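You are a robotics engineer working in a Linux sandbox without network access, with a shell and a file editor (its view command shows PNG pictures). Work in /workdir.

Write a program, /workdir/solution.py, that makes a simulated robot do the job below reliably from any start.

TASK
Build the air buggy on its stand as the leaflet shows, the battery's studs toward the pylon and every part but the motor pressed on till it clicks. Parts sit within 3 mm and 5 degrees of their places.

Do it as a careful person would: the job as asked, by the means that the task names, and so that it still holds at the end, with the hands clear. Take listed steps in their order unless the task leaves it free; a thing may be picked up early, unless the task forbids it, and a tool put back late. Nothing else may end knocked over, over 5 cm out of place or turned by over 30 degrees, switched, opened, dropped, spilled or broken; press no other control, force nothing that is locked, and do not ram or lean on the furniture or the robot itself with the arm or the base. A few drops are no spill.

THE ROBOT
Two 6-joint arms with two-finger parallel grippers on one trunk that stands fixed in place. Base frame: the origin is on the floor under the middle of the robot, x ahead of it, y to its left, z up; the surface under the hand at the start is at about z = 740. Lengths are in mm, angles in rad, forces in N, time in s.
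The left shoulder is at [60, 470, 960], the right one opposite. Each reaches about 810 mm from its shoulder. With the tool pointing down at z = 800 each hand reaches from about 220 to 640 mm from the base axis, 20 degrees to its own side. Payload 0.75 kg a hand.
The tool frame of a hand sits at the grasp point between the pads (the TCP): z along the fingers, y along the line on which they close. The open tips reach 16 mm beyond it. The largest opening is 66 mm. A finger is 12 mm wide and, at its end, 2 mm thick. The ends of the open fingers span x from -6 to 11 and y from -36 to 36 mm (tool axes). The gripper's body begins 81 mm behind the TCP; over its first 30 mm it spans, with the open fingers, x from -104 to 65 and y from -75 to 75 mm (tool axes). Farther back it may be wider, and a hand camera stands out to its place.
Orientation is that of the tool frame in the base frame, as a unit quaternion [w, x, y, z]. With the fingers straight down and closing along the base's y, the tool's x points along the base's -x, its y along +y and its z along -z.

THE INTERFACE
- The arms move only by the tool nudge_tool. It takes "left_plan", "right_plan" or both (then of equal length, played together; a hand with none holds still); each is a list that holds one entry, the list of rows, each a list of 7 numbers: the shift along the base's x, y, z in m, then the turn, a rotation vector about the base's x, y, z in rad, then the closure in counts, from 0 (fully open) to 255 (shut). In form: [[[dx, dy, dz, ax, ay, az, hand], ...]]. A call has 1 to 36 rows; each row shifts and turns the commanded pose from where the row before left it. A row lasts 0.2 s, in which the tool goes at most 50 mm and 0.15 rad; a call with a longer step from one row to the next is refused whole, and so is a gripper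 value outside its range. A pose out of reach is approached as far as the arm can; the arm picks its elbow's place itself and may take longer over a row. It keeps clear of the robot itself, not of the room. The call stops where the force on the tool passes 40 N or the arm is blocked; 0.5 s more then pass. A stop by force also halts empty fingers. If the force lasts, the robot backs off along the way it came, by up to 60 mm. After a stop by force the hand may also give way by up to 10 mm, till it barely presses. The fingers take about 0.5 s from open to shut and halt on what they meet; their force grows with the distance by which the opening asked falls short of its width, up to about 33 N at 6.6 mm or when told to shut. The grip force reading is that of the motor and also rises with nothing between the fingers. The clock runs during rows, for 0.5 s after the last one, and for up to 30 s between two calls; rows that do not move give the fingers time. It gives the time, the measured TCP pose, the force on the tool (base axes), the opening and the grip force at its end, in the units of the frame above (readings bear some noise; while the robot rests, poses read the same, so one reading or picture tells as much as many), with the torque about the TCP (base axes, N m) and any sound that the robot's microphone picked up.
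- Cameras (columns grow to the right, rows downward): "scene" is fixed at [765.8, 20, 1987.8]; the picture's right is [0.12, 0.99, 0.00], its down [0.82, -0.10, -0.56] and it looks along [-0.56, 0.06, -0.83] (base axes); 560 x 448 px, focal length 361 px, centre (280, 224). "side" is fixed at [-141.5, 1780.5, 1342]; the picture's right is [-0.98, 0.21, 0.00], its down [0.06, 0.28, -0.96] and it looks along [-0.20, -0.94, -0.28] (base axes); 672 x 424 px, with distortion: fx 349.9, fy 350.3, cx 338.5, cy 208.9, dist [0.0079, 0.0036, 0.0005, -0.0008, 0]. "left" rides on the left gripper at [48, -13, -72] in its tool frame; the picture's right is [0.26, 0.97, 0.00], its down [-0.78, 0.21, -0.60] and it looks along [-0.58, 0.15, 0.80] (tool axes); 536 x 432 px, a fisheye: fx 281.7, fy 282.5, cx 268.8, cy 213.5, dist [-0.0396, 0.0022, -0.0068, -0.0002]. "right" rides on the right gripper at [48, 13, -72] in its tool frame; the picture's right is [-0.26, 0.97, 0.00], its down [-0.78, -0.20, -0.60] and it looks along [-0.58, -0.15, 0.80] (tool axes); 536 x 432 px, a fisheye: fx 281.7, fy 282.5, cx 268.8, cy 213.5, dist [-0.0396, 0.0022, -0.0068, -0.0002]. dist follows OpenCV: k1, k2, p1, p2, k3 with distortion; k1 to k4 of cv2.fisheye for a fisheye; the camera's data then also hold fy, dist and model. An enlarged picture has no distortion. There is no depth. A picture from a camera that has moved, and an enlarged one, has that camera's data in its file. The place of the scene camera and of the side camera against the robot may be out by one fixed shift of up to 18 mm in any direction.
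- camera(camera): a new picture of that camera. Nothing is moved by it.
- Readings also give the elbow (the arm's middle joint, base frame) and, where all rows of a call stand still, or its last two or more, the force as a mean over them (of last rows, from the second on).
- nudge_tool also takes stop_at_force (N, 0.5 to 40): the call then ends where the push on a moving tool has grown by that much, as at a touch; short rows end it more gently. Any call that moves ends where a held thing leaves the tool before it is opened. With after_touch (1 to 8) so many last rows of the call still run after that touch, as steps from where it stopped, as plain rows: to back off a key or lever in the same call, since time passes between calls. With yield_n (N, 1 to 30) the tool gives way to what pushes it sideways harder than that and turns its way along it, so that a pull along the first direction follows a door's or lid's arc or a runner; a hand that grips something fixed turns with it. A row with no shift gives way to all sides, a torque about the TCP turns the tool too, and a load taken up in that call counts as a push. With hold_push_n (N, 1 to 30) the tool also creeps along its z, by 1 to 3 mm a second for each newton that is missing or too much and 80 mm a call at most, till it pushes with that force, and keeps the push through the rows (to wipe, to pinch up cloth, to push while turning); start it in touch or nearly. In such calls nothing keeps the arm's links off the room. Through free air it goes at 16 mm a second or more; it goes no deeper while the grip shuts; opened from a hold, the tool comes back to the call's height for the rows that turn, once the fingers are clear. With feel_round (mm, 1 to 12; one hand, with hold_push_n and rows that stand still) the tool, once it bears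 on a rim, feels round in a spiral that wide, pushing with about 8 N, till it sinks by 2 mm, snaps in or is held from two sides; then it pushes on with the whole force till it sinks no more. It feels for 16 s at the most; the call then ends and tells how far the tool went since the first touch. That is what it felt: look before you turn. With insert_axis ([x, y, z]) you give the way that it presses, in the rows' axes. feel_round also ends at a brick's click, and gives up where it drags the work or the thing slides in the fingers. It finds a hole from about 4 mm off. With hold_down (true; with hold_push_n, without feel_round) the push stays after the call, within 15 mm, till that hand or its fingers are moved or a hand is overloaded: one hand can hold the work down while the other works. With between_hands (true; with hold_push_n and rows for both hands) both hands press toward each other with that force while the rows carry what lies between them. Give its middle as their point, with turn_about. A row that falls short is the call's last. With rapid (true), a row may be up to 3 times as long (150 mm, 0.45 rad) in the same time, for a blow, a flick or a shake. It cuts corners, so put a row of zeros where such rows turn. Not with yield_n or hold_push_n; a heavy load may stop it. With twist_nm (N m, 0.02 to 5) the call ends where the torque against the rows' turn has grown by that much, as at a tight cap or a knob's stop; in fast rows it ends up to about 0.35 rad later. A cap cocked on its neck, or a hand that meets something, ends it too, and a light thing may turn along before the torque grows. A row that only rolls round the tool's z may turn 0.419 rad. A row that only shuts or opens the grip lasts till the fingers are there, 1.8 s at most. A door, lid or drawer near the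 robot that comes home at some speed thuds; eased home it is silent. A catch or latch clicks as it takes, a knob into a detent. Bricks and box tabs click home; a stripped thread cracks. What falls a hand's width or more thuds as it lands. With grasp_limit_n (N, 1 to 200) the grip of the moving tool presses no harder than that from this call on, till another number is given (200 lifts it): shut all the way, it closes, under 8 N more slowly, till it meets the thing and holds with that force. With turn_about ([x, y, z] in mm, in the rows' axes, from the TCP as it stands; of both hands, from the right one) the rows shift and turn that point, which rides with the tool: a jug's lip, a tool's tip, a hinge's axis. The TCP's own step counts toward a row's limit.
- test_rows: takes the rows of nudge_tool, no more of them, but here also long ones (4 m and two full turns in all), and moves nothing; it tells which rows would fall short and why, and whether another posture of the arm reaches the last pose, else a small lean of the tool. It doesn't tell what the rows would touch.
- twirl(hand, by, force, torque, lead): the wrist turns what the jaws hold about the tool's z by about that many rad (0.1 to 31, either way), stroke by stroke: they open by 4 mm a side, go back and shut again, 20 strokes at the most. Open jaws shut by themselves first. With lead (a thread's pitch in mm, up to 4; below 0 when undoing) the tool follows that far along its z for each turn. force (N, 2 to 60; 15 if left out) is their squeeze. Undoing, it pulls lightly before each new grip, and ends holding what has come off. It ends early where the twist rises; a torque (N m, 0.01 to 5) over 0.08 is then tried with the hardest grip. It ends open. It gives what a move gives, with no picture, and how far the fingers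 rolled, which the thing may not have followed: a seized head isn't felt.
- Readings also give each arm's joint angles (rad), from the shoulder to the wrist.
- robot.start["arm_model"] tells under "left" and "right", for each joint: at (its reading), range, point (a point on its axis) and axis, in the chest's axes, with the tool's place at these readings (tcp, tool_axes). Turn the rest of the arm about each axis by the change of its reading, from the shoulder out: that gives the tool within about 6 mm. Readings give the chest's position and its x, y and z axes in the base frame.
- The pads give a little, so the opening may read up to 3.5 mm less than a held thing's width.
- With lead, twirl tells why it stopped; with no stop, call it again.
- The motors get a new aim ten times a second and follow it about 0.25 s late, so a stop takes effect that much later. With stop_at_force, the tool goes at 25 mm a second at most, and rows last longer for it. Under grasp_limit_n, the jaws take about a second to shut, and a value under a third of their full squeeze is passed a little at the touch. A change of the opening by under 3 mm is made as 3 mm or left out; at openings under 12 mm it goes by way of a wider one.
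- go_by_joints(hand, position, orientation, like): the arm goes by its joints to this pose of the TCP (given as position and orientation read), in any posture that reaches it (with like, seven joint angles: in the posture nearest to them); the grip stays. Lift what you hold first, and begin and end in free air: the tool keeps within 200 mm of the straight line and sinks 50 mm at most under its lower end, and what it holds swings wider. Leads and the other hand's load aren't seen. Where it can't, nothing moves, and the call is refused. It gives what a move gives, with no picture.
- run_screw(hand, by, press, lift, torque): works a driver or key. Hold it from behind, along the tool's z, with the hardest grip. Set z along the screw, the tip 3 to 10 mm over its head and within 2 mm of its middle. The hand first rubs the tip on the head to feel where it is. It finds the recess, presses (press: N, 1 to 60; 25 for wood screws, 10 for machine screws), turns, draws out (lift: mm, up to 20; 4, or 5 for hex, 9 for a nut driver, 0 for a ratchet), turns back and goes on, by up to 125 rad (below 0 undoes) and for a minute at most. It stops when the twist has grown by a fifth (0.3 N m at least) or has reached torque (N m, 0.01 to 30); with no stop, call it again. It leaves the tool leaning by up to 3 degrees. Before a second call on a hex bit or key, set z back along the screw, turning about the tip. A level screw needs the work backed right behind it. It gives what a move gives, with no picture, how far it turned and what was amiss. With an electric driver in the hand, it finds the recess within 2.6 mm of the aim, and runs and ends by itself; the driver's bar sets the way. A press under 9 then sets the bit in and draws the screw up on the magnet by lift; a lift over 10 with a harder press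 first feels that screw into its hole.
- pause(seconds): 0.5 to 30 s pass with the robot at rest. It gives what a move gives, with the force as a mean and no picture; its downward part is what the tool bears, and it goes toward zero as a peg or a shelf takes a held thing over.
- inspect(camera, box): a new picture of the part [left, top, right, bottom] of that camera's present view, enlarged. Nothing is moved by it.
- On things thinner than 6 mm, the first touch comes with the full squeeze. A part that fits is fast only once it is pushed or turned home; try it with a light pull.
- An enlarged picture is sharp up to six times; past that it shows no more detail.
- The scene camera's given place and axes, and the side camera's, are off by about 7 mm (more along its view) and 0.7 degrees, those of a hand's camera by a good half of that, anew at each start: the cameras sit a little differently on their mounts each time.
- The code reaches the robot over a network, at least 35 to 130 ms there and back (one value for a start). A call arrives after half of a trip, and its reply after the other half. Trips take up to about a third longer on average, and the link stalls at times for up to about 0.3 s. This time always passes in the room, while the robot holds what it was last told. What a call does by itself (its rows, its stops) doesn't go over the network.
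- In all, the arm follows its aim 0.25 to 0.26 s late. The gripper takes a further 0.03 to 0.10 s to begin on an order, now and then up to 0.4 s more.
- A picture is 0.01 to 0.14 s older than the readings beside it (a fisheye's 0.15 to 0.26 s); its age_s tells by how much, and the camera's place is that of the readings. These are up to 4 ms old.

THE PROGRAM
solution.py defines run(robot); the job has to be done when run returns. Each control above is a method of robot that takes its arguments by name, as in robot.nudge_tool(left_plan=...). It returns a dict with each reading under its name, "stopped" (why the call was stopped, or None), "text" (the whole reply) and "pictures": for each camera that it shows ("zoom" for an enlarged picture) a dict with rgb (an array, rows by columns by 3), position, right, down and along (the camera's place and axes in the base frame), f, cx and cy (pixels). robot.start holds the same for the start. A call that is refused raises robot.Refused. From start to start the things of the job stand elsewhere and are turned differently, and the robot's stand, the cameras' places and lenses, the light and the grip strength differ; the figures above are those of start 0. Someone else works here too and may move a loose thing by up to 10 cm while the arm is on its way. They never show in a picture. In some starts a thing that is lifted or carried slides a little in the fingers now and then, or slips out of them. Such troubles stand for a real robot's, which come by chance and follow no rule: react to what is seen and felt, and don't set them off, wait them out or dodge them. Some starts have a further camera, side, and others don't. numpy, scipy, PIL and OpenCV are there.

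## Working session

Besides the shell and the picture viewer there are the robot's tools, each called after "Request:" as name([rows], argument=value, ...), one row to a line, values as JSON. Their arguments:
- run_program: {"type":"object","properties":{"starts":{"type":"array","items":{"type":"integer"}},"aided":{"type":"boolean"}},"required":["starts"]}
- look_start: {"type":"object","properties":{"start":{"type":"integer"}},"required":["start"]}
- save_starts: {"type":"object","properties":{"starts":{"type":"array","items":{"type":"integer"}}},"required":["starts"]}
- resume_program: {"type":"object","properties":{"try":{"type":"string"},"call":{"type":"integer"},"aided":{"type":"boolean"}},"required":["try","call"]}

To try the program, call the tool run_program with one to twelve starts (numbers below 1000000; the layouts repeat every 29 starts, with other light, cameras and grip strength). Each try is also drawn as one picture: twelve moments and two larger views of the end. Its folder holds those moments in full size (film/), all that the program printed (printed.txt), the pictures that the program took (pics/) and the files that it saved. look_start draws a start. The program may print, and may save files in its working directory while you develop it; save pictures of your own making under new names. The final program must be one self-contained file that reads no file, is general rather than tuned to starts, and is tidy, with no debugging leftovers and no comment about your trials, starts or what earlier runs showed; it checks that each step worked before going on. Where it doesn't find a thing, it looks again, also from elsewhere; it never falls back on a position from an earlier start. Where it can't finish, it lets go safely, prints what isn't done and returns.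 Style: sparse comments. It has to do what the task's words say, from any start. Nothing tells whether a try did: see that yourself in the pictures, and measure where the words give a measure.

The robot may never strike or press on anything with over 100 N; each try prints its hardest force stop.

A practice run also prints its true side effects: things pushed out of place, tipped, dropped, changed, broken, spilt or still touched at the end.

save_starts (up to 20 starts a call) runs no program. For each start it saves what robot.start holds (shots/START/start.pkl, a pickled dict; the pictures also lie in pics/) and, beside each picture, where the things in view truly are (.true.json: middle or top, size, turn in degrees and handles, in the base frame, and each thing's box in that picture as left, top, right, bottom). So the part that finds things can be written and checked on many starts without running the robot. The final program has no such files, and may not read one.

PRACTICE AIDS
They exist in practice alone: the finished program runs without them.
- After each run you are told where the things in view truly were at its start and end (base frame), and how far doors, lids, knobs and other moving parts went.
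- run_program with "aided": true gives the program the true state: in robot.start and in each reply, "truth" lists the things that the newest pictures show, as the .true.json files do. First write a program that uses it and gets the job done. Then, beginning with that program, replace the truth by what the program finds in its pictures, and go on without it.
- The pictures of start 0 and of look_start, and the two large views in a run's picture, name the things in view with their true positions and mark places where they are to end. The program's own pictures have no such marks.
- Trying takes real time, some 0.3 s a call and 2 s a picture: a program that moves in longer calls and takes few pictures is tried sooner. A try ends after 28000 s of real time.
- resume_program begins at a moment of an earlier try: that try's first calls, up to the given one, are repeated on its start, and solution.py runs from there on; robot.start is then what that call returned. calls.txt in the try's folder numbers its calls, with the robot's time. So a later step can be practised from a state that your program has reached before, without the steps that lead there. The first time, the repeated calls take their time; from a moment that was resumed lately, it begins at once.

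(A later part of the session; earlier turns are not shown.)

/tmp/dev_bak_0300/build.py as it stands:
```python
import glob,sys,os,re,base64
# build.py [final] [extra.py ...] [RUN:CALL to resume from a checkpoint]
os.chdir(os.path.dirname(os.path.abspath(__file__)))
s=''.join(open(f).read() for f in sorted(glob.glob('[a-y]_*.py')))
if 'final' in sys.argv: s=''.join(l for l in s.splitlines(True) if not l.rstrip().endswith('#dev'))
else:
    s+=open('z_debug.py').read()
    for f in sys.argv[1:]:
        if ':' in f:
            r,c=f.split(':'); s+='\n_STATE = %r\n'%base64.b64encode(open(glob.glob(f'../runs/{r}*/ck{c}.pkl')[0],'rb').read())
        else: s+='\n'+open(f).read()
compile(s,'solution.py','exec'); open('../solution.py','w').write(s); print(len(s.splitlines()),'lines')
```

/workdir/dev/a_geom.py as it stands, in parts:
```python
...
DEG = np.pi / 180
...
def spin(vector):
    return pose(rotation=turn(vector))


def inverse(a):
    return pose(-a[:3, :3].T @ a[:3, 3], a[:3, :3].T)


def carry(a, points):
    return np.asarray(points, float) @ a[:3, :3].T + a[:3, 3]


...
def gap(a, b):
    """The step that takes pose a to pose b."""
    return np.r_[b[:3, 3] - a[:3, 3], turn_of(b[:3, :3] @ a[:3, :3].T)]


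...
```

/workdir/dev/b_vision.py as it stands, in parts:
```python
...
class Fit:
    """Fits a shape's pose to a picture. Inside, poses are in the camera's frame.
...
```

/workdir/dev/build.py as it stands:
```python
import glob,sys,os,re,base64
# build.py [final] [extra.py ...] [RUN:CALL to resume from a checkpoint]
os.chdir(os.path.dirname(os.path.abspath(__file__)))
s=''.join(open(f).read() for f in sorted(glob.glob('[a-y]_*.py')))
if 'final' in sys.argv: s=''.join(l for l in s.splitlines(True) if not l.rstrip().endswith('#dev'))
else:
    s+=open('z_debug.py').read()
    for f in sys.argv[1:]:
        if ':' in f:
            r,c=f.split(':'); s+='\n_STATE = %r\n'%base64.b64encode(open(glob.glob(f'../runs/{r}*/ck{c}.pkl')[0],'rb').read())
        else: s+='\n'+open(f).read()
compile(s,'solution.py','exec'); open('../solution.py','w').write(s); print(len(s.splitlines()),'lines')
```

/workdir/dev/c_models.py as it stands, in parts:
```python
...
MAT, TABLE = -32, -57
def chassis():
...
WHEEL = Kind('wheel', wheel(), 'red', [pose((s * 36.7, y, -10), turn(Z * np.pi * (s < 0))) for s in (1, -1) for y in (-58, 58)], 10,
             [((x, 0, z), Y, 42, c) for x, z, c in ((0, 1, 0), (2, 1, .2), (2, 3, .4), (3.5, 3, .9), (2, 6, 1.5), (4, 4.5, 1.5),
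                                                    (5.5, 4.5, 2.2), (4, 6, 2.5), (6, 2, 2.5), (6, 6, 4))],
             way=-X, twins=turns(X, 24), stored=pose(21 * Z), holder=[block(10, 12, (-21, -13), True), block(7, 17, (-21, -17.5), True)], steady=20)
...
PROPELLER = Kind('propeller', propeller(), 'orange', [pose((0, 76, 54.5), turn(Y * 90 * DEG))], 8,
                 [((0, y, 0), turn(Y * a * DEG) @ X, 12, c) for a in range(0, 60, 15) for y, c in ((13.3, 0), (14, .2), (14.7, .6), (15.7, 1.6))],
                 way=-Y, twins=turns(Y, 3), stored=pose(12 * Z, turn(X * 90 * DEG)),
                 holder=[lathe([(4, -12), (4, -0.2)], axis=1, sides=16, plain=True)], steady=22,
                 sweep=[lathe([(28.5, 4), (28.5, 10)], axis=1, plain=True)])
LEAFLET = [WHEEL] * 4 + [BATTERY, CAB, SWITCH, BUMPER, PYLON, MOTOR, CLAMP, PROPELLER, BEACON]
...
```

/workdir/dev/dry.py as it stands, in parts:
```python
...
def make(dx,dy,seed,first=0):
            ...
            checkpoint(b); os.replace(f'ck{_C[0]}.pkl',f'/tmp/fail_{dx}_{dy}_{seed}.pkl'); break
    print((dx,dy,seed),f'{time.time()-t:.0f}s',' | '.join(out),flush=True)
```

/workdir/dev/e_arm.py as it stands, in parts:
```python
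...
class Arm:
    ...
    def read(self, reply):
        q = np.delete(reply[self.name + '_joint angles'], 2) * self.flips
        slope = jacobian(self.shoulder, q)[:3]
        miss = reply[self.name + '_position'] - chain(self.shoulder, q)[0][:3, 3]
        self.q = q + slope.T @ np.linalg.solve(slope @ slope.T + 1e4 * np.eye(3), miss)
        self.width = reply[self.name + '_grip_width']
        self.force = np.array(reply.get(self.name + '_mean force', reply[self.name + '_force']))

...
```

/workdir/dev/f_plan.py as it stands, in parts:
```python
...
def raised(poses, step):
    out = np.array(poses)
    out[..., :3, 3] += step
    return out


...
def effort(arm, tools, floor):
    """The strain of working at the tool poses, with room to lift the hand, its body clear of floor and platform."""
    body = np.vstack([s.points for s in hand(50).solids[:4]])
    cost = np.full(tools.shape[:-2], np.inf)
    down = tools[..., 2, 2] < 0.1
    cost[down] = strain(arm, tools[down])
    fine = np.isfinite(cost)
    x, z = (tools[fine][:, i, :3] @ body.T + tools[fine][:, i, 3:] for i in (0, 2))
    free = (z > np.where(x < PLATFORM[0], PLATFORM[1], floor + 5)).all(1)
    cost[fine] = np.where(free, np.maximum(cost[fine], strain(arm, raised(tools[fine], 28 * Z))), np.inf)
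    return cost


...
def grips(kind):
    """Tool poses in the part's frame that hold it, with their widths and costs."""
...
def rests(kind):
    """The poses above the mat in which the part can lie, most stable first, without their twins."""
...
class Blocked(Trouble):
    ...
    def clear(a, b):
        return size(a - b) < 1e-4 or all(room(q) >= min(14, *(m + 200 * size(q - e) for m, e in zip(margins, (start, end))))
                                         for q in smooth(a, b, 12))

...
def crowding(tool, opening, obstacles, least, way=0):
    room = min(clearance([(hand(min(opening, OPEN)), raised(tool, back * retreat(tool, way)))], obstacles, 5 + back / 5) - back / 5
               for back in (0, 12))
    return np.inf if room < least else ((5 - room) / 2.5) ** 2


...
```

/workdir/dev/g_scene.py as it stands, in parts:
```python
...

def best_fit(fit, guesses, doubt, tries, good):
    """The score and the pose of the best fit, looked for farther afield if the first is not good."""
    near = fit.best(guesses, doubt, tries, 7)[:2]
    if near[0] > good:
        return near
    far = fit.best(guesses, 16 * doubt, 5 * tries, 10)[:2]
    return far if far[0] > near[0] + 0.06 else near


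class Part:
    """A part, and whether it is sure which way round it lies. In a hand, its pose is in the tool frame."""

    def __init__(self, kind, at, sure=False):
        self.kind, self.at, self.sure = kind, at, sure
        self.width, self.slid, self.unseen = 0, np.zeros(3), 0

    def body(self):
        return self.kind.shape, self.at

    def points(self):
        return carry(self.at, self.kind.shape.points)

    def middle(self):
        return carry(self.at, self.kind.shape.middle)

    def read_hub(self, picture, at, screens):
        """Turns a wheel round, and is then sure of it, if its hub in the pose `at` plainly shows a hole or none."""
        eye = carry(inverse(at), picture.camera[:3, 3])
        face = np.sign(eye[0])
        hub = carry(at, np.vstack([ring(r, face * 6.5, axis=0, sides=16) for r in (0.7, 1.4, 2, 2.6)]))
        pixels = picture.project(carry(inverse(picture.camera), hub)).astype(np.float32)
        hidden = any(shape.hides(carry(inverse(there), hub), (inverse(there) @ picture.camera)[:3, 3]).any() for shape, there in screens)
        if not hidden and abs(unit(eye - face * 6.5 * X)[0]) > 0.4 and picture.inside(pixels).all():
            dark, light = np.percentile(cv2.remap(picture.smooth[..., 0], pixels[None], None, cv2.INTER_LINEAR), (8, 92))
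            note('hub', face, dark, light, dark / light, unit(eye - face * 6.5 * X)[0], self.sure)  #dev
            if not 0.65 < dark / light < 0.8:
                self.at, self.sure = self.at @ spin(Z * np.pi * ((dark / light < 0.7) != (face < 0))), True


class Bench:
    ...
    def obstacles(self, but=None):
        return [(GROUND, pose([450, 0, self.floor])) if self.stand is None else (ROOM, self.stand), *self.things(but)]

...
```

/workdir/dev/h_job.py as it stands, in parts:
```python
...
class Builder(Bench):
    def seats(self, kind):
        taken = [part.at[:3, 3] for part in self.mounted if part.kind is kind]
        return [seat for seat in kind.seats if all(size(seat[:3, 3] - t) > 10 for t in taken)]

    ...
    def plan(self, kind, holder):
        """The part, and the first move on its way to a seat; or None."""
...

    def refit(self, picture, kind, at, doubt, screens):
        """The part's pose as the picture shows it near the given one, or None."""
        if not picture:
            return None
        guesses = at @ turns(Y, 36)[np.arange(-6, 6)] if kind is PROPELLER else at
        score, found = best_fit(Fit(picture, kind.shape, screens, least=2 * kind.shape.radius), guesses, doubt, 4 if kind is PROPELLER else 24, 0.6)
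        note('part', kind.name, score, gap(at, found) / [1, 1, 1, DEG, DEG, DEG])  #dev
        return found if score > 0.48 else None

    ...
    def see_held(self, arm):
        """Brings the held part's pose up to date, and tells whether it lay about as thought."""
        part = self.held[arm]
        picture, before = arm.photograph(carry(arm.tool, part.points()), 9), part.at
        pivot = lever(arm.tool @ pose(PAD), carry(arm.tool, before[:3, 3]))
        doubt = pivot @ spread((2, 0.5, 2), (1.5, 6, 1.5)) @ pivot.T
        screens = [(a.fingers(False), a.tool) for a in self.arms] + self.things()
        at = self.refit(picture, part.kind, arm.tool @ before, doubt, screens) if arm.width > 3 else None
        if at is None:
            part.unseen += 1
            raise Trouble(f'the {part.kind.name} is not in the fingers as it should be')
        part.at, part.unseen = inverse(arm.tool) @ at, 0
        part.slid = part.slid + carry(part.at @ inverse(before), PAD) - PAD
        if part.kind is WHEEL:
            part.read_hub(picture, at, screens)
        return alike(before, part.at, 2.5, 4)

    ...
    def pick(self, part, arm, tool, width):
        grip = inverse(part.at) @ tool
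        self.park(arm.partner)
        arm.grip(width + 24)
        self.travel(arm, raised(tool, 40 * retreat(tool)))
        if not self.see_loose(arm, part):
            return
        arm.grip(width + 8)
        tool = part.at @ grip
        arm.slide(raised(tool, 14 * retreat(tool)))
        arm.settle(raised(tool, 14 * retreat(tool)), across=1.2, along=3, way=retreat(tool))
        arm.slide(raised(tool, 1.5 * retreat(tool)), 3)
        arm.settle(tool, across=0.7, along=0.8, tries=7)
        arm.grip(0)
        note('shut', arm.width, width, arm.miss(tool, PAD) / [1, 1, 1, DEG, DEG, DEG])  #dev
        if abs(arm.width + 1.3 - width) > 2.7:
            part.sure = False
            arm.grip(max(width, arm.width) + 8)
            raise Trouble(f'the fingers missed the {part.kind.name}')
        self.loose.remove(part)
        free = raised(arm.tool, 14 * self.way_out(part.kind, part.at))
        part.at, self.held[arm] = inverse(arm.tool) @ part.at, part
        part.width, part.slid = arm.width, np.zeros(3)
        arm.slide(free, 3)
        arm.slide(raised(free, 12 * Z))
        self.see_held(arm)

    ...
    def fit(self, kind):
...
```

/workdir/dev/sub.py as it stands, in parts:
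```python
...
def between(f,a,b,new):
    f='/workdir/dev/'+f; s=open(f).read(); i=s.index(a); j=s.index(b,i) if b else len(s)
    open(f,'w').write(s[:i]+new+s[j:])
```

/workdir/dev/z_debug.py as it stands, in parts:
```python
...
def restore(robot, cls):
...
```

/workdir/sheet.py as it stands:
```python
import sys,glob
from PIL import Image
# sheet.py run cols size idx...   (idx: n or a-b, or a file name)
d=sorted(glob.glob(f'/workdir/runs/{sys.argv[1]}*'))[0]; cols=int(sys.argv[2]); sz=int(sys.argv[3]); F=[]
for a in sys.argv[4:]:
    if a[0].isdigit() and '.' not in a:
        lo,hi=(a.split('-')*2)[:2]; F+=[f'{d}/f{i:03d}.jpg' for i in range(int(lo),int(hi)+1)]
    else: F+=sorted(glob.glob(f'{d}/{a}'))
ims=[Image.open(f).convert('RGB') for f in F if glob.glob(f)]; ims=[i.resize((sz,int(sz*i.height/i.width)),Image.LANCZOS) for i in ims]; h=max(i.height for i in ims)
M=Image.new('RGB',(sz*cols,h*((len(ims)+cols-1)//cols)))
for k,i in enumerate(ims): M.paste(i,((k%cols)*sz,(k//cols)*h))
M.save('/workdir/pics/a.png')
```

```bash
cd /workdir; ./lg 033_start17 '\] (chain|hub|try|height|shut|plan|left|right|down| ?in )' 120 | head -24 | cut -d' ' -f1,4- | tail -17; ./lg 033_start17 | grep -E 'examine|TROUB|detour' | cut -c1-110; cat /tmp/d1.txt | cut -c1-1200; cd dev; python build.py 032_start17:168 x_drop.txt
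```

```text
[397 buggy 0.78 [0.21 0.49 -0.08 -0.04 -0.12 1.08]
[399 part wheel 0.81 [0. 0.02 0.01 0.04 0.02 0.02]
[411 steady left 40.00 [-2.04 0.48 0.13 -0.13 0.33 0.52] [-3.8 2.9 28.6]
[413 buggy 0.78 [0.65 0.08 -0.17 0.02 -0.12 1.02]
[415 part wheel 0.77 [0.01 -0.01 -0. 0.03 0. 0.02]
[423 bear 4 4.08 [-0.01 0.59 -0.86] [-0.45 0.29 0.86] [-5.6 -3.5 0.4]
[424 bear 7 0.95 [-0.02 0.71 -0.94] [-0.84 0.27 1.33] [-8.9 -3. -1.]
[425 bear 10 -1.13 [-0.01 0.27 -0.71] [-0.94 0.06 1.87] [-13.4 -4. 0.1]
[426 bear 13 -1.94 [0.02 -1. -0.52] [-0.88 -0.19 2.66] [-17.2 -6. 1.]
[427 TEXT heard: snap
[427 bear 16 -3.12 [0.02 -1.25 -0.66] [-0.95 -0.47 2.93] [-21.4 -4.4 1.]
[428 seated 1 -2.86 [0.01 -0.72 -1.08] [-0.56 -0.3 2.5] [0.5 1.4 -1.4]
[436 buggy 0.84 [0.47 -0.57 0.05 -0.05 0.02 -1.31]
[438 part wheel 0.72 [0.05 0.2 -0.2 0.01 -0.56 0.07]
[438 CHECKPOINT 438 battery
[445 examine battery [0.84 0.8] [430.25 -295.82 762.87] [-0.02 -0.01 1.]
[449 examine battery [1.61 1.48] [431.54 -294.74 762.5] [0.02 0.01 1.]
[376 p0 329s] detour left 3 [15.0, 15.0]
[393 p2 348s] detour right 5 [(11.518787357813844), (4.476179376719543)]
[445 p32 407s] examine battery [0.84 0.8] [430.25 -295.82 762.87] [-0.02 -0.01 1.]
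[449 p34 410s] examine battery [1.61 1.48] [431.54 -294.74 762.5] [0.02 0.01 1.]
[453 p36 413s] examine battery [2.08 1.92] [431.11 -295.75 763.65] [0.02 -0. 1.]
[493 p48 447s] TROUBLE the battery did not go home
[919 p111 747s] detour left 4 [15.0, (4.977532450084368)]
(0, 0, 1) 198s whe:lP10 lM31 | whe:lP0 lM45 | whe:rP46 rM18 | whe:lP10 lS15 rP11 rM32 <DROP wheel [ 32. -72.] [1. 0. 0.]> <TROUBLE dropped> <TROUBLE no grip takes the wheel to its place> <TROUBLE no grip takes the wheel to its place> <TROUBLE no grip takes the wheel to its place> <TROUBLE no grip takes the wheel to its place> <TROUBLE no grip takes the wheel to its place> <TROUBLE no grip takes the wheel to its place> <TROUBLE no grip takes the wheel to its place> <TROUBLE no grip takes the wheel to its place> <TROUBLE no grip takes the wheel to its place> FAIL Trouble('no grip takes the wheel to its place')
(50, -150, 2) 86s whe:rP18 rM18 <DROP wheel [ 58. -38.] [0.  0.1 1. ]> <TROUBLE dropped> rP31 rM46 <TROUBLE the right arm finds no free way> rM18 <DROP wheel [-70. -51.] [-1.  0.  0.]> <TROUBLE dropped> rP21 rM17 | whe:rP36 rM20 | whe:rP41 rM42 | whe:<TROUBLE no grip takes the wheel to its place> <TROUBLE no grip takes the wheel to its place> <TROUBLE no grip takes the wheel to its place> <TROUBLE no grip takes the wheel to its place> <TROUBLE no grip takes the wheel to its place> <TROUBLE no grip takes the wheel to its place> <TROUBLE no grip takes the wheel to its place> <TROUBLE no grip takes the wheel to its place> <TROUBLE no grip takes the wheel to its place> <TROUBLE no grip takes the wheel to its place> FAIL Trouble('no grip takes the wheel to its place')
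(0, 50, 5) 40s whe:lP10 lM32 <DROP wheel [106.  71.] [0.  0.1 1. ]> <TROUBLE dropped> lP18 lM19 <DROP wheel [44. 67.] [-1.  0.  0.]> <TROUBLE dropped> lP30 lM33 | whe:lP0 lM44 | whe:lP18 <DROP wheel [-13. 272.] [0.  0.1 1. ]> <TROUBLE dropped> lP11 lM10 | whe:<TROUBLE no grip takes the wheel to its place> <TROUBLE no grip takes the wheel to its place> <TROUBLE no grip takes the wheel to its place> <TROUBLE no grip takes the wheel to its place> <TROUBLE no grip takes the wheel to its place> <TROUBLE no grip takes the wheel to its place> <TROUBLE no grip takes the wheel to its place> <TROUBLE no grip takes the wheel to its place> <TROUBLE no grip takes the wheel to its place> <TROUBLE no grip takes the wheel to its place> FAIL Trouble('no grip takes the wheel to its place')
(100, -150, 3) 53s whe:rP30 rM15 | whe:rP33 rM30 | whe:rP46 rM17 | whe:lP15 lS19 <DROP wheel [-110.  104.] [1. 0. 0.]> <TROUBLE dropped> rP50 <DROP wheel [-87. 129.] [0.  0.1 1. ]> <TROUBLE dropped> rP21 rM10 | bat:rP11 rM10 | cab:lP40 lS39 <DROP cab [-113.   98.] [ 0.   0.6 -0.8]> <TROUBLE dropped> <TROUBLE no grip takes the cab to its place> <TROUBLE no grip takes the cab to its place> <TROUBLE no grip takes the cab to its place> <TROUBLE no grip takes the cab to its place> <TROUBLE no grip takes the cab to its place> <TROUBLE no grip takes the cab to its place> <TROUBLE no grip takes the cab to its place> <TROUBLE no grip takes the cab to its place> <TROUBLE no grip takes the cab to its place> FAIL Trouble('no grip takes the cab to its place')
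(0, -150, 4) 57s whe:rP31 rM18 | whe:rP15 rM44 | whe:rP30 rM1 | whe:rP31 rM10 | bat:rP1 rM1 | cab:lP50 lM50 <DROP cab [-78.  -1.] [1. 0. 0.]> <TROUBLE dropped> rP0 rS1 <DROP cab [-153.   98.] [0. 1. 0.]> <TROUBLE dropped> lP40 lM50 | swi:rP10 rM10 | bum:rP10 <DROP bumper [ -86. -230.] [-0.  0. -1.]> <TROUBLE dropped> <TROUBLE no grip takes the bumper to its place> <TROUBLE no grip takes the bumper to its place> <TROUBLE no grip takes the bumper to its place> <TROUBLE no grip takes the bumper to its place> <TROUBLE no grip takes the bumper to its place> <TROUBLE no grip takes the bumper to its place> <TROUBLE no grip takes the bumper to its place> <TROUBLE no grip takes the bumper to its place> <TROUBLE no grip takes the bumper to its place> FAIL Trouble('no grip takes the bumper to its place')
(50, 0, 6) 27s whe:lP10 lM32 <DROP wheel [76. 53.] [-1.  0.  0.]> <TROUBLE dropped> lP10 lM32 | whe:lP0 lM46 | whe:lP48 lM40 | whe:<TROUBLE no grip takes the wheel to its place> <TROUBLE no grip takes the wheel to its place> <TROUBLE no grip takes the wheel to its place> <TROUBLE no grip takes the wheel to its place> <TROUBLE no grip takes the wheel to its place> <TROUBLE no grip takes the wheel to its place> <TROUBLE no grip takes the wheel to its place> <TROUBLE no grip takes the wheel to its place> <TROUBLE no grip takes the wheel to its place> <TROUBLE no grip takes the wheel to its place> FAIL Trouble('no grip takes the wheel to its place')
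1863 lines
```

```bash
cd /workdir; ./lg 033_start17 '\] (chain|hub|try|height|plan|left|right|down)' 120 | awk -F'[[ ]' '$2>=462 && $2<=520' | cut -d' ' -f1,4- | grep -v ' in [0-9][0-9]'; cat > dev/why.py <<'E'
# why.py /tmp/fail.pkl : which ends are feasible
exec(open('/workdir/dev/dry.py').read().split("if __name__")[0])
def loadf(f):
    global _STATE
    _STATE=base64.b64encode(open(f,'rb').read()); return restore(None,Builder)
def feas(b,kind,at,but,seat):
    frames,widths,costs=grips(kind); tools=at@(kind.twins@frames[:,None]); out=[]
    for arm in b.arms:
        e=effort(arm,tools,b.floor); ok=[]; ok2=[]
        for g,t in np.argwhere(np.isfinite(e)):
            way=0 if not seat else at[:3,:3]@kind.way
            c=crowding(tools[g,t],widths[g]+(2.5 if seat else 7),b.obstacles(but),.1 if seat else .8,way)
            if np.isfinite(c): ok.append((e[g,t]+c+costs[g],g))
        out.append(f'{arm.name}: reach {np.isfinite(e).sum()} free {len(ok)} grips {len(set(g for _,g in ok))} best {min(ok)[0] if ok else -1:.1f}')
    return out
if __name__=='__main__':
  for f in sys.argv[1:]:
    b=loadf(f); kind=LEAFLET[len(b.mounted)]; print(f,kind.name,gap(b.stand,b.chassis)/[1,1,1,DEG,DEG,DEG])
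    for p in b.loose:
        if p.kind is kind: print('  part',(inverse(b.stand)@p.at)[:3,3].round(),(inverse(b.stand)@p.at)[:3,0].round(1),feas(b,kind,p.at,p,False))
    for s in b.seats(kind): print('  seat',s[:3,3],feas(b,kind,b.chassis@s,None,True))
E
sed -i 's/^    b=loadf/    b=loadf/' dev/why.py; cd dev; python why.py /tmp/fail_50_0_6.pkl /tmp/fail_50_-150_2.pkl /tmp/fail_0_50_5.pkl /tmp/fail_100_-150_3.pkl /tmp/fail_0_-150_4.pkl
```

```text
[463 shut 25.40 26.50 [0.09 0.38 0.51 0.15 -0.03 0.22]
[467 part battery 0.72 [-0.09 -0.11 0.22 0.05 0.31 -0.42]
[467 do rM0
[470 buggy 0.75 [0.45 -0.53 -0.08 -0.01 0.08 -1.24]
[472 part battery 0.70 [-0.12 -1.64 2.15 -2.59 0.28 0.07]
[472 do rM2
[475 buggy 0.77 [0.29 -0.88 -0.01 -0.05 0.12 -1.19]
[477 part battery 0.66 [-0. 1.99 -2.2 3.09 0.11 0.07]
[477 do rM1
[480 buggy 0.75 [0.37 -0.57 -0.06 0. 0.08 -1.18]
[482 part battery 0.71 [-0.02 -1.83 2.26 -3.03 -0.06 -0.06]
[482 do rM2
[485 buggy 0.78 [0.31 -0.59 0.16 -0.05 0.07 -1.1]
[487 part battery 0.65 [0.03 -0.3 0.18 -0.52 -0.07 -0.04]
[490 buggy 0.77 [0.34 -0.7 0.04 -0.03 0.06 -1.21]
[492 part battery 0.67 [-0.02 2.18 -2.22 3.45 0.13 0.12]
[493 TROUBLE the battery did not go home
[498 do rM1
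[501 buggy 0.78 [0.2 -0.59 0.13 -0.02 0.04 -1.11]
[503 part battery 0.71 [0.05 -0.17 0.02 -0.4 -0.09 -0.02]
[506 buggy 0.77 [0.1 -0.64 0.02 -0.02 0.1 -1.22]
[508 part battery 0.68 [-0.01 0.23 -0.18 0.43 0.03 -0.]
[511 in 8.99 [0.25 0.29 -0.] [-0.04 -0.14 -0.14] [-6. -3.7 1.]
[512 in 8.27 [-1.37 -1.15 0.01] [-0.38 0.28 -0.04] [2.3 0.5 1.7]
[513 in 7.60 [-0.42 -0.45 0.] [0.13 0.3 0.35] [-2.4 -2.6 0.1]
[514 in 7.51 [-0.39 -0.4 0.] [-0. 0.17 0.31] [-0.3 -0.9 2.4]
[515 in 7.33 [-0.32 -0.41 0.] [-0.24 -0.05 -0.09] [0.7 0.9 3.]
[516 in 7.22 [-0.11 -0.51 0.] [-0.23 -0.08 -0.11] [-0.3 0.7 3.8]
[517 in 6.21 [-0.22 -0.41 0.] [-0.21 -0.09 -0.1] [-0.1 -0.8 3.2]
[518 in 6.00 [-0.22 -0.3 0.] [0.15 0.21 -0.2] [1.6 1.1 3.5]
[519 in 5.43 [-0.34 -0.4 0.] [-0.05 0.02 0.06] [-2.4 -1.8 5.6]
[520 in 5.14 [-0.3 -0.43 0.] [-0.12 -0.05 0.12] [-2.8 -1.9 6.8]Traceback (most recent call last):
  File "/workdir/dev/why.py", line 2, in <module>
    exec(open('/workdir/dev/dry.py').read().split("if __name__")[0])
    ~~~~^^^^^^^^^^^^^^^^^^^^^^^^^^^^^^^^^^^^^^^^^^^^^^^^^^^^^^^^^^^^
  File "<string>", line 3
    exec(open('/workdir/dev/offline.py').read().split("
                                                      ^
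SyntaxError: unterminated string literal (detected at line 3)
```

```bash
cd /workdir; sed -i "s/split(\"if __name__\")\[0\])/split(\"\\\\nif __name__\")[0])/" dev/why.py; cd dev; python why.py /tmp/fail_50_0_6.pkl /tmp/fail_50_-150_2.pkl /tmp/fail_0_50_5.pkl /tmp/fail_100_-150_3.pkl /tmp/fail_0_-150_4.pkl; cd ..; ./lg 033_start17 | grep 'part battery' | cut -c1-50; python sheet.py 033_start17 3 430 37 39 41
```

```text
/tmp/fail_50_0_6.pkl wheel [-0.19  0.26 -0.41 -0.    0.    1.11]
  part [ 76.  53. -26.] [-0.  0. -1.] ['left: reach 320 free 6 grips 3 best 2.0', 'right: reach 0 free 0 grips 0 best -1.0']
  seat [ 36.7 -58.  -10. ] ['left: reach 141 free 0 grips 0 best -1.0', 'right: reach 281 free 36 grips 30 best 3.1']
/tmp/fail_50_-150_2.pkl wheel [-0.11 -0.31 -0.14  0.   -0.   -0.54]
  part [-70. -51. -25.] [-0.  0. -1.] ['left: reach 0 free 0 grips 0 best -1.0', 'right: reach 2318 free 272 grips 29 best 0.3']
  seat [-36.7 -58.  -10. ] ['left: reach 0 free 0 grips 0 best -1.0', 'right: reach 788 free 260 grips 130 best 2.0']
/tmp/fail_0_50_5.pkl wheel [-0.19  0.14  0.27  0.   -0.   -0.17]
  part [ 44.  67. -26.] [-0.  0. -1.] ['left: reach 2031 free 3 grips 3 best 2.1', 'right: reach 0 free 0 grips 0 best -1.0']
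  seat [ 36.7 -58.  -10. ] ['left: reach 329 free 27 grips 27 best 4.6', 'right: reach 251 free 30 grips 25 best 2.7']
/tmp/fail_100_-150_3.pkl cab [ 0.01 -0.34 -0.39 -0.    0.    0.44]
  part [-113.   98.    3.] [ 0.6 -0.8 -0. ] ['left: reach 5 free 0 grips 0 best -1.0', 'right: reach 40 free 40 grips 40 best 0.0']
  seat [0. 0. 0.] ['left: reach 0 free 0 grips 0 best -1.0', 'right: reach 68 free 62 grips 62 best 0.4']
/tmp/fail_0_-150_4.pkl bumper [ 0.2  -0.23  0.56  0.   -0.   -0.4 ]
  part [ -86. -230.  -18.] [0.1 1.  0. ] ['left: reach 0 free 0 grips 0 best -1.0', 'right: reach 32 free 32 grips 16 best 0.7']
  seat [  0. -89.   0.] ['left: reach 0 free 0 grips 0 best -1.0', 'right: reach 172 free 158 grips 94 best 0.3']
[457 p37 416s] part battery 0.87 [-0.15 0.66 -0.2 
[467 p38 422s] part battery 0.72 [-0.09 -0.11 0.22
[472 p40 428s] part battery 0.70 [-0.12 -1.64 2.15
[477 p42 433s] part battery 0.66 [-0. 1.99 -2.2 3.
[482 p44 437s] part battery 0.71 [-0.02 -1.83 2.26
[487 p46 441s] part battery 0.65 [0.03 -0.3 0.18 -
[492 p48 445s] part battery 0.67 [-0.02 2.18 -2.22
[503 p50 455s] part battery 0.71 [0.05 -0.17 0.02 
[508 p52 459s] part battery 0.68 [-0.01 0.23 -0.18
[533 p54 477s] part battery 0.89 [-0.25 -0.27 0.1 
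```

View /workdir/pics/a.png

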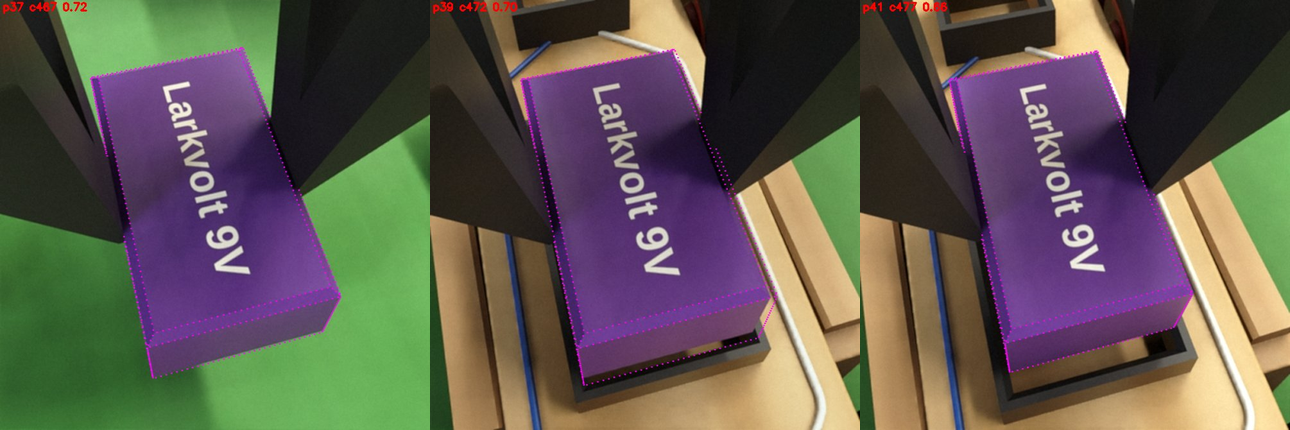

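```bash
cd /workdir; ./ed <<'E'
between('g_scene.py','def best_fit(','class Part:','''def best_fit(fit, guesses, doubt, tries, good, still=False):
    """The score and the pose of the best fit. A wider search counts only where it does clearly better."""
    best = fit.best(guesses, doubt / 16, 3)[:2] if still else (-1, None)
    for widen, more in ((1, 1), (16, 5)):
        found = fit.best(guesses, widen * doubt, more * tries, 6 + more)[:2]
        best = found if found[0] > best[0] + 0.07 else best
        if best[0] > good:
            break
    return best


''')
sub('g_scene.py',("self.width, self.slid, self.unseen = 0, np.zeros(3), 0","self.width, self.slid, self.unseen = 0, None, 0"))
sub('h_job.py',("def refit(self, picture, kind, at, doubt, screens):","def refit(self, picture, kind, at, doubt, screens, still=False):"),
('''        score, found = best_fit(Fit(picture, kind.shape, screens, least=2 * kind.shape.radius), guesses, doubt, 4 if kind is PROPELLER else 24, 0.6)
''','''        fit = Fit(picture, kind.shape, screens, least=2 * kind.shape.radius)
        score, found = best_fit(fit, guesses, doubt, 4 if kind is PROPELLER else 24, 0.6, still)
'''),
("arm.tool @ before, doubt, screens) if arm.width > 3 else None","arm.tool @ before, doubt, screens, part.seen) if arm.width > 3 else None"),
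("        part.at, part.unseen = inverse(arm.tool) @ at, 0\n","        part.at, part.seen, part.unseen = inverse(arm.tool) @ at, True, 0\n"),
("        part.width, part.slid = arm.width, np.zeros(3)\n","        part.width, part.slid, part.seen, part.unseen = arm.width, np.zeros(3), False, 0\n"))
sub('g_scene.py',("self.width, self.slid, self.unseen = 0, None, 0","self.width, self.slid, self.seen, self.unseen = 0, np.zeros(3), False, 0"))
sub('c_models.py',("(6, 2, 2.5), (6, 6, 4))]","(6, 2, 2.5), (6, 6, 4), (-3, 0, 1))]"))
sub('f_plan.py',("PLATFORM[1], floor + 5)","PLATFORM[1], floor + 1)"))
E
cat > dev/rest_test.py <<'E'
# rest_test.py "[(dx,dy)]" kinds : plan from every rest pose on the open mat
exec(open('/workdir/dev/dry.py').read().split("\nif __name__")[0])
names=sys.argv[2].split(',') if len(sys.argv)>2 else None
for dx,dy in eval(sys.argv[1]):
  for kind in dict.fromkeys(LEAFLET):
    if names and kind.name[:3] not in names: continue
    b=make(dx,dy,1,3 if kind is WHEEL else LEAFLET.index(kind)); p=next(p for p in b.loose if p.kind is kind); out=[]; t=time.time()
    for rest in rests(kind):
        o=[]
        for yaw,spot in ((20,(-80,-110)),(130,(-85,10))):
            p.at=raised(spin(Z*yaw*DEG)@rest,carry(b.stand,[*spot,MAT])); p.at=raised(p.at,(p.at[:3,3]-p.middle())*[1,1,0]); LOG.clear()
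            m=b.plan(kind,None); ch=[a for a in LOG if a[0]=='chain']; pl=[a for a in LOG if a[0]=='plan']
            o.append(f'{len(ch[-1][1])}:{pl[-1][2]:.0f}' if m else 'X')
        out.append(str(rest[2,:3].round(1)+0).replace(' ',',').replace(',,',',').replace('0.,','0,').replace('[,','[')+'/'.join(o))
    print((dx,dy),kind.name,f'{time.time()-t:.0f}s',' '.join(out),flush=True)
E
cd dev; timeout 560 python rest_test.py "[(0,0)]" > /tmp/r1.txt 2>&1 & cd /workdir/dev; timeout 560 python rest_test.py "[(50,-150)]" > /tmp/r2.txt 2>&1; wait; cat /tmp/r1.txt /tmp/r2.txt | tr -s ',' | cut -c1-400
```

```text
1848 lines
(0, 0) wheel 17s [-1.,0,0.]2:12/2:13 [1.,0,0.]1:8/1:7 [0,0.1,1.,]1:3/1:3
(0, 0) battery 1s [0,0,1.]1:2/1:1 [0,0,-1.]X/X [-1.,0,0.]X/X [1.,0,0.]X/X [0,1.,0.]2:10/1:4 [0,-1.,0.]1:4/X
(0, 0) cab 3s [0,0,1.]1:0/1:1 [-1.,0,0.]2:14/2:15 [1.,0,0.]3:20/3:20 [0,0.6,-0.8]X/X [0.5,0.4,-0.8]3:22/4:33 [-0.5,0.4,-0.8]2:19/X [0,-1.,0.]1:2/1:3 [0,-1.,-0.3]X/X [0,1.,0.]2:9/1:2
(0, 0) switch 5s [0,1.,0.]1:4/2:10 [0,0.8,-0.6]2:10/X [0,0,-1.]X/X [-0.4,0,-0.9]X/X [0.3,0.3,-0.9]X/X [-0.3,0.3,-0.9]X/X [1.,0,0.]X/X [0,0,1.]1:0/1:0
(0, 0) bumper 4s [0,0,1.]1:1/1:1 [0,0,-1.]X/X [0,-1.,0.]2:17/2:17 [1.,0,0.]3:29/1:2
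(0, 0) pylon 1s [-1.,0,0.1]2:9/2:7 [0,-1.,0.2]1:1/1:1 [0,0,-1.]3:18/3:16 [0,0,1.]1:0/1:0
(0, 0) motor 3s [0,0,1.]1:3/1:2 [0.9,0,0.5]X/X [-0.9,0,0.5]X/X [-1.,0,-0.1]X/X [0,1.,0.]1:6/1:6 [0,-1.,0.]1:5/X
(0, 0) clamp 4s [0,0,-1.]2:15/3:23 [0,1.,0.]1:3/2:9 [0,0,1.]1:1/1:0 [-1.,0,0.]X/X
(0, 0) propeller 2s [0,-1.,0.]X/X [0,1.,0.]1:3/1:3 [0.1,-0.8,0.6]X/X
(0, 0) beacon 21s [0.8,0.6,0,]1:7/2:13 [0,0,-1.]X/X [0,0,1.]1:1/1:0
(50, -150) wheel 54s [-1.,0,0.]2:14/2:12 [1.,0,0.]1:5/1:5 [0,0.1,1.,]1:5/1:4
(50, -150) battery 1s [0,0,1.]1:1/1:1 [0,0,-1.]X/X [-1.,0,0.]X/X [1.,0,0.]X/X [0,1.,0.]2:8/X [0,-1.,0.]1:3/X
(50, -150) cab 2s [0,0,1.]1:0/1:0 [-1.,0,0.]1:5/1:5 [1.,0,0.]3:19/3:19 [0,0.6,-0.8]X/X [0.5,0.4,-0.8]3:20/3:20 [-0.5,0.4,-0.8]2:16/X [0,-1.,0.]1:1/X [0,-1.,-0.3]1:2/X [0,1.,0.]2:7/X
(50, -150) switch 3s [0,1.,0.]1:3/2:9 [0,0.8,-0.6]2:10/X [0,0,-1.]X/X [-0.4,0,-0.9]X/X [0.3,0.3,-0.9]X/X [-0.3,0.3,-0.9]X/X [1.,0,0.]1:6/1:3 [0,0,1.]1:0/1:0
(50, -150) bumper 3s [0,0,1.]1:1/1:1 [0,0,-1.]X/X [0,-1.,0.]2:15/2:15 [1.,0,0.]1:10/1:4
(50, -150) pylon 1s [-1.,0,0.1]1:2/1:1 [0,-1.,0.2]1:1/2:7 [0,0,-1.]3:15/2:8 [0,0,1.]1:0/1:0
(50, -150) motor 5s [0,0,1.]1:3/1:6 [0.9,0,0.5]X/X [-0.9,0,0.5]X/X [-1.,0,-0.1]X/X [0,1.,0.]2:10/X [0,-1.,0.]1:5/X
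(50, -150) clamp 4s [0,0,-1.]2:14/3:22 [0,1.,0.]1:3/2:9 [0,0,1.]1:1/1:1 [-1.,0,0.]X/2:11
(50, -150) propeller 2s [0,-1.,0.]X/X [0,1.,0.]2:8/2:8 [0.1,-0.8,0.6]X/X
(50, -150) beacon 6s [0.8,0.6,0,]1:6/1:5 [0,0,-1.]X/X [0,0,1.]1:1/1:1
```

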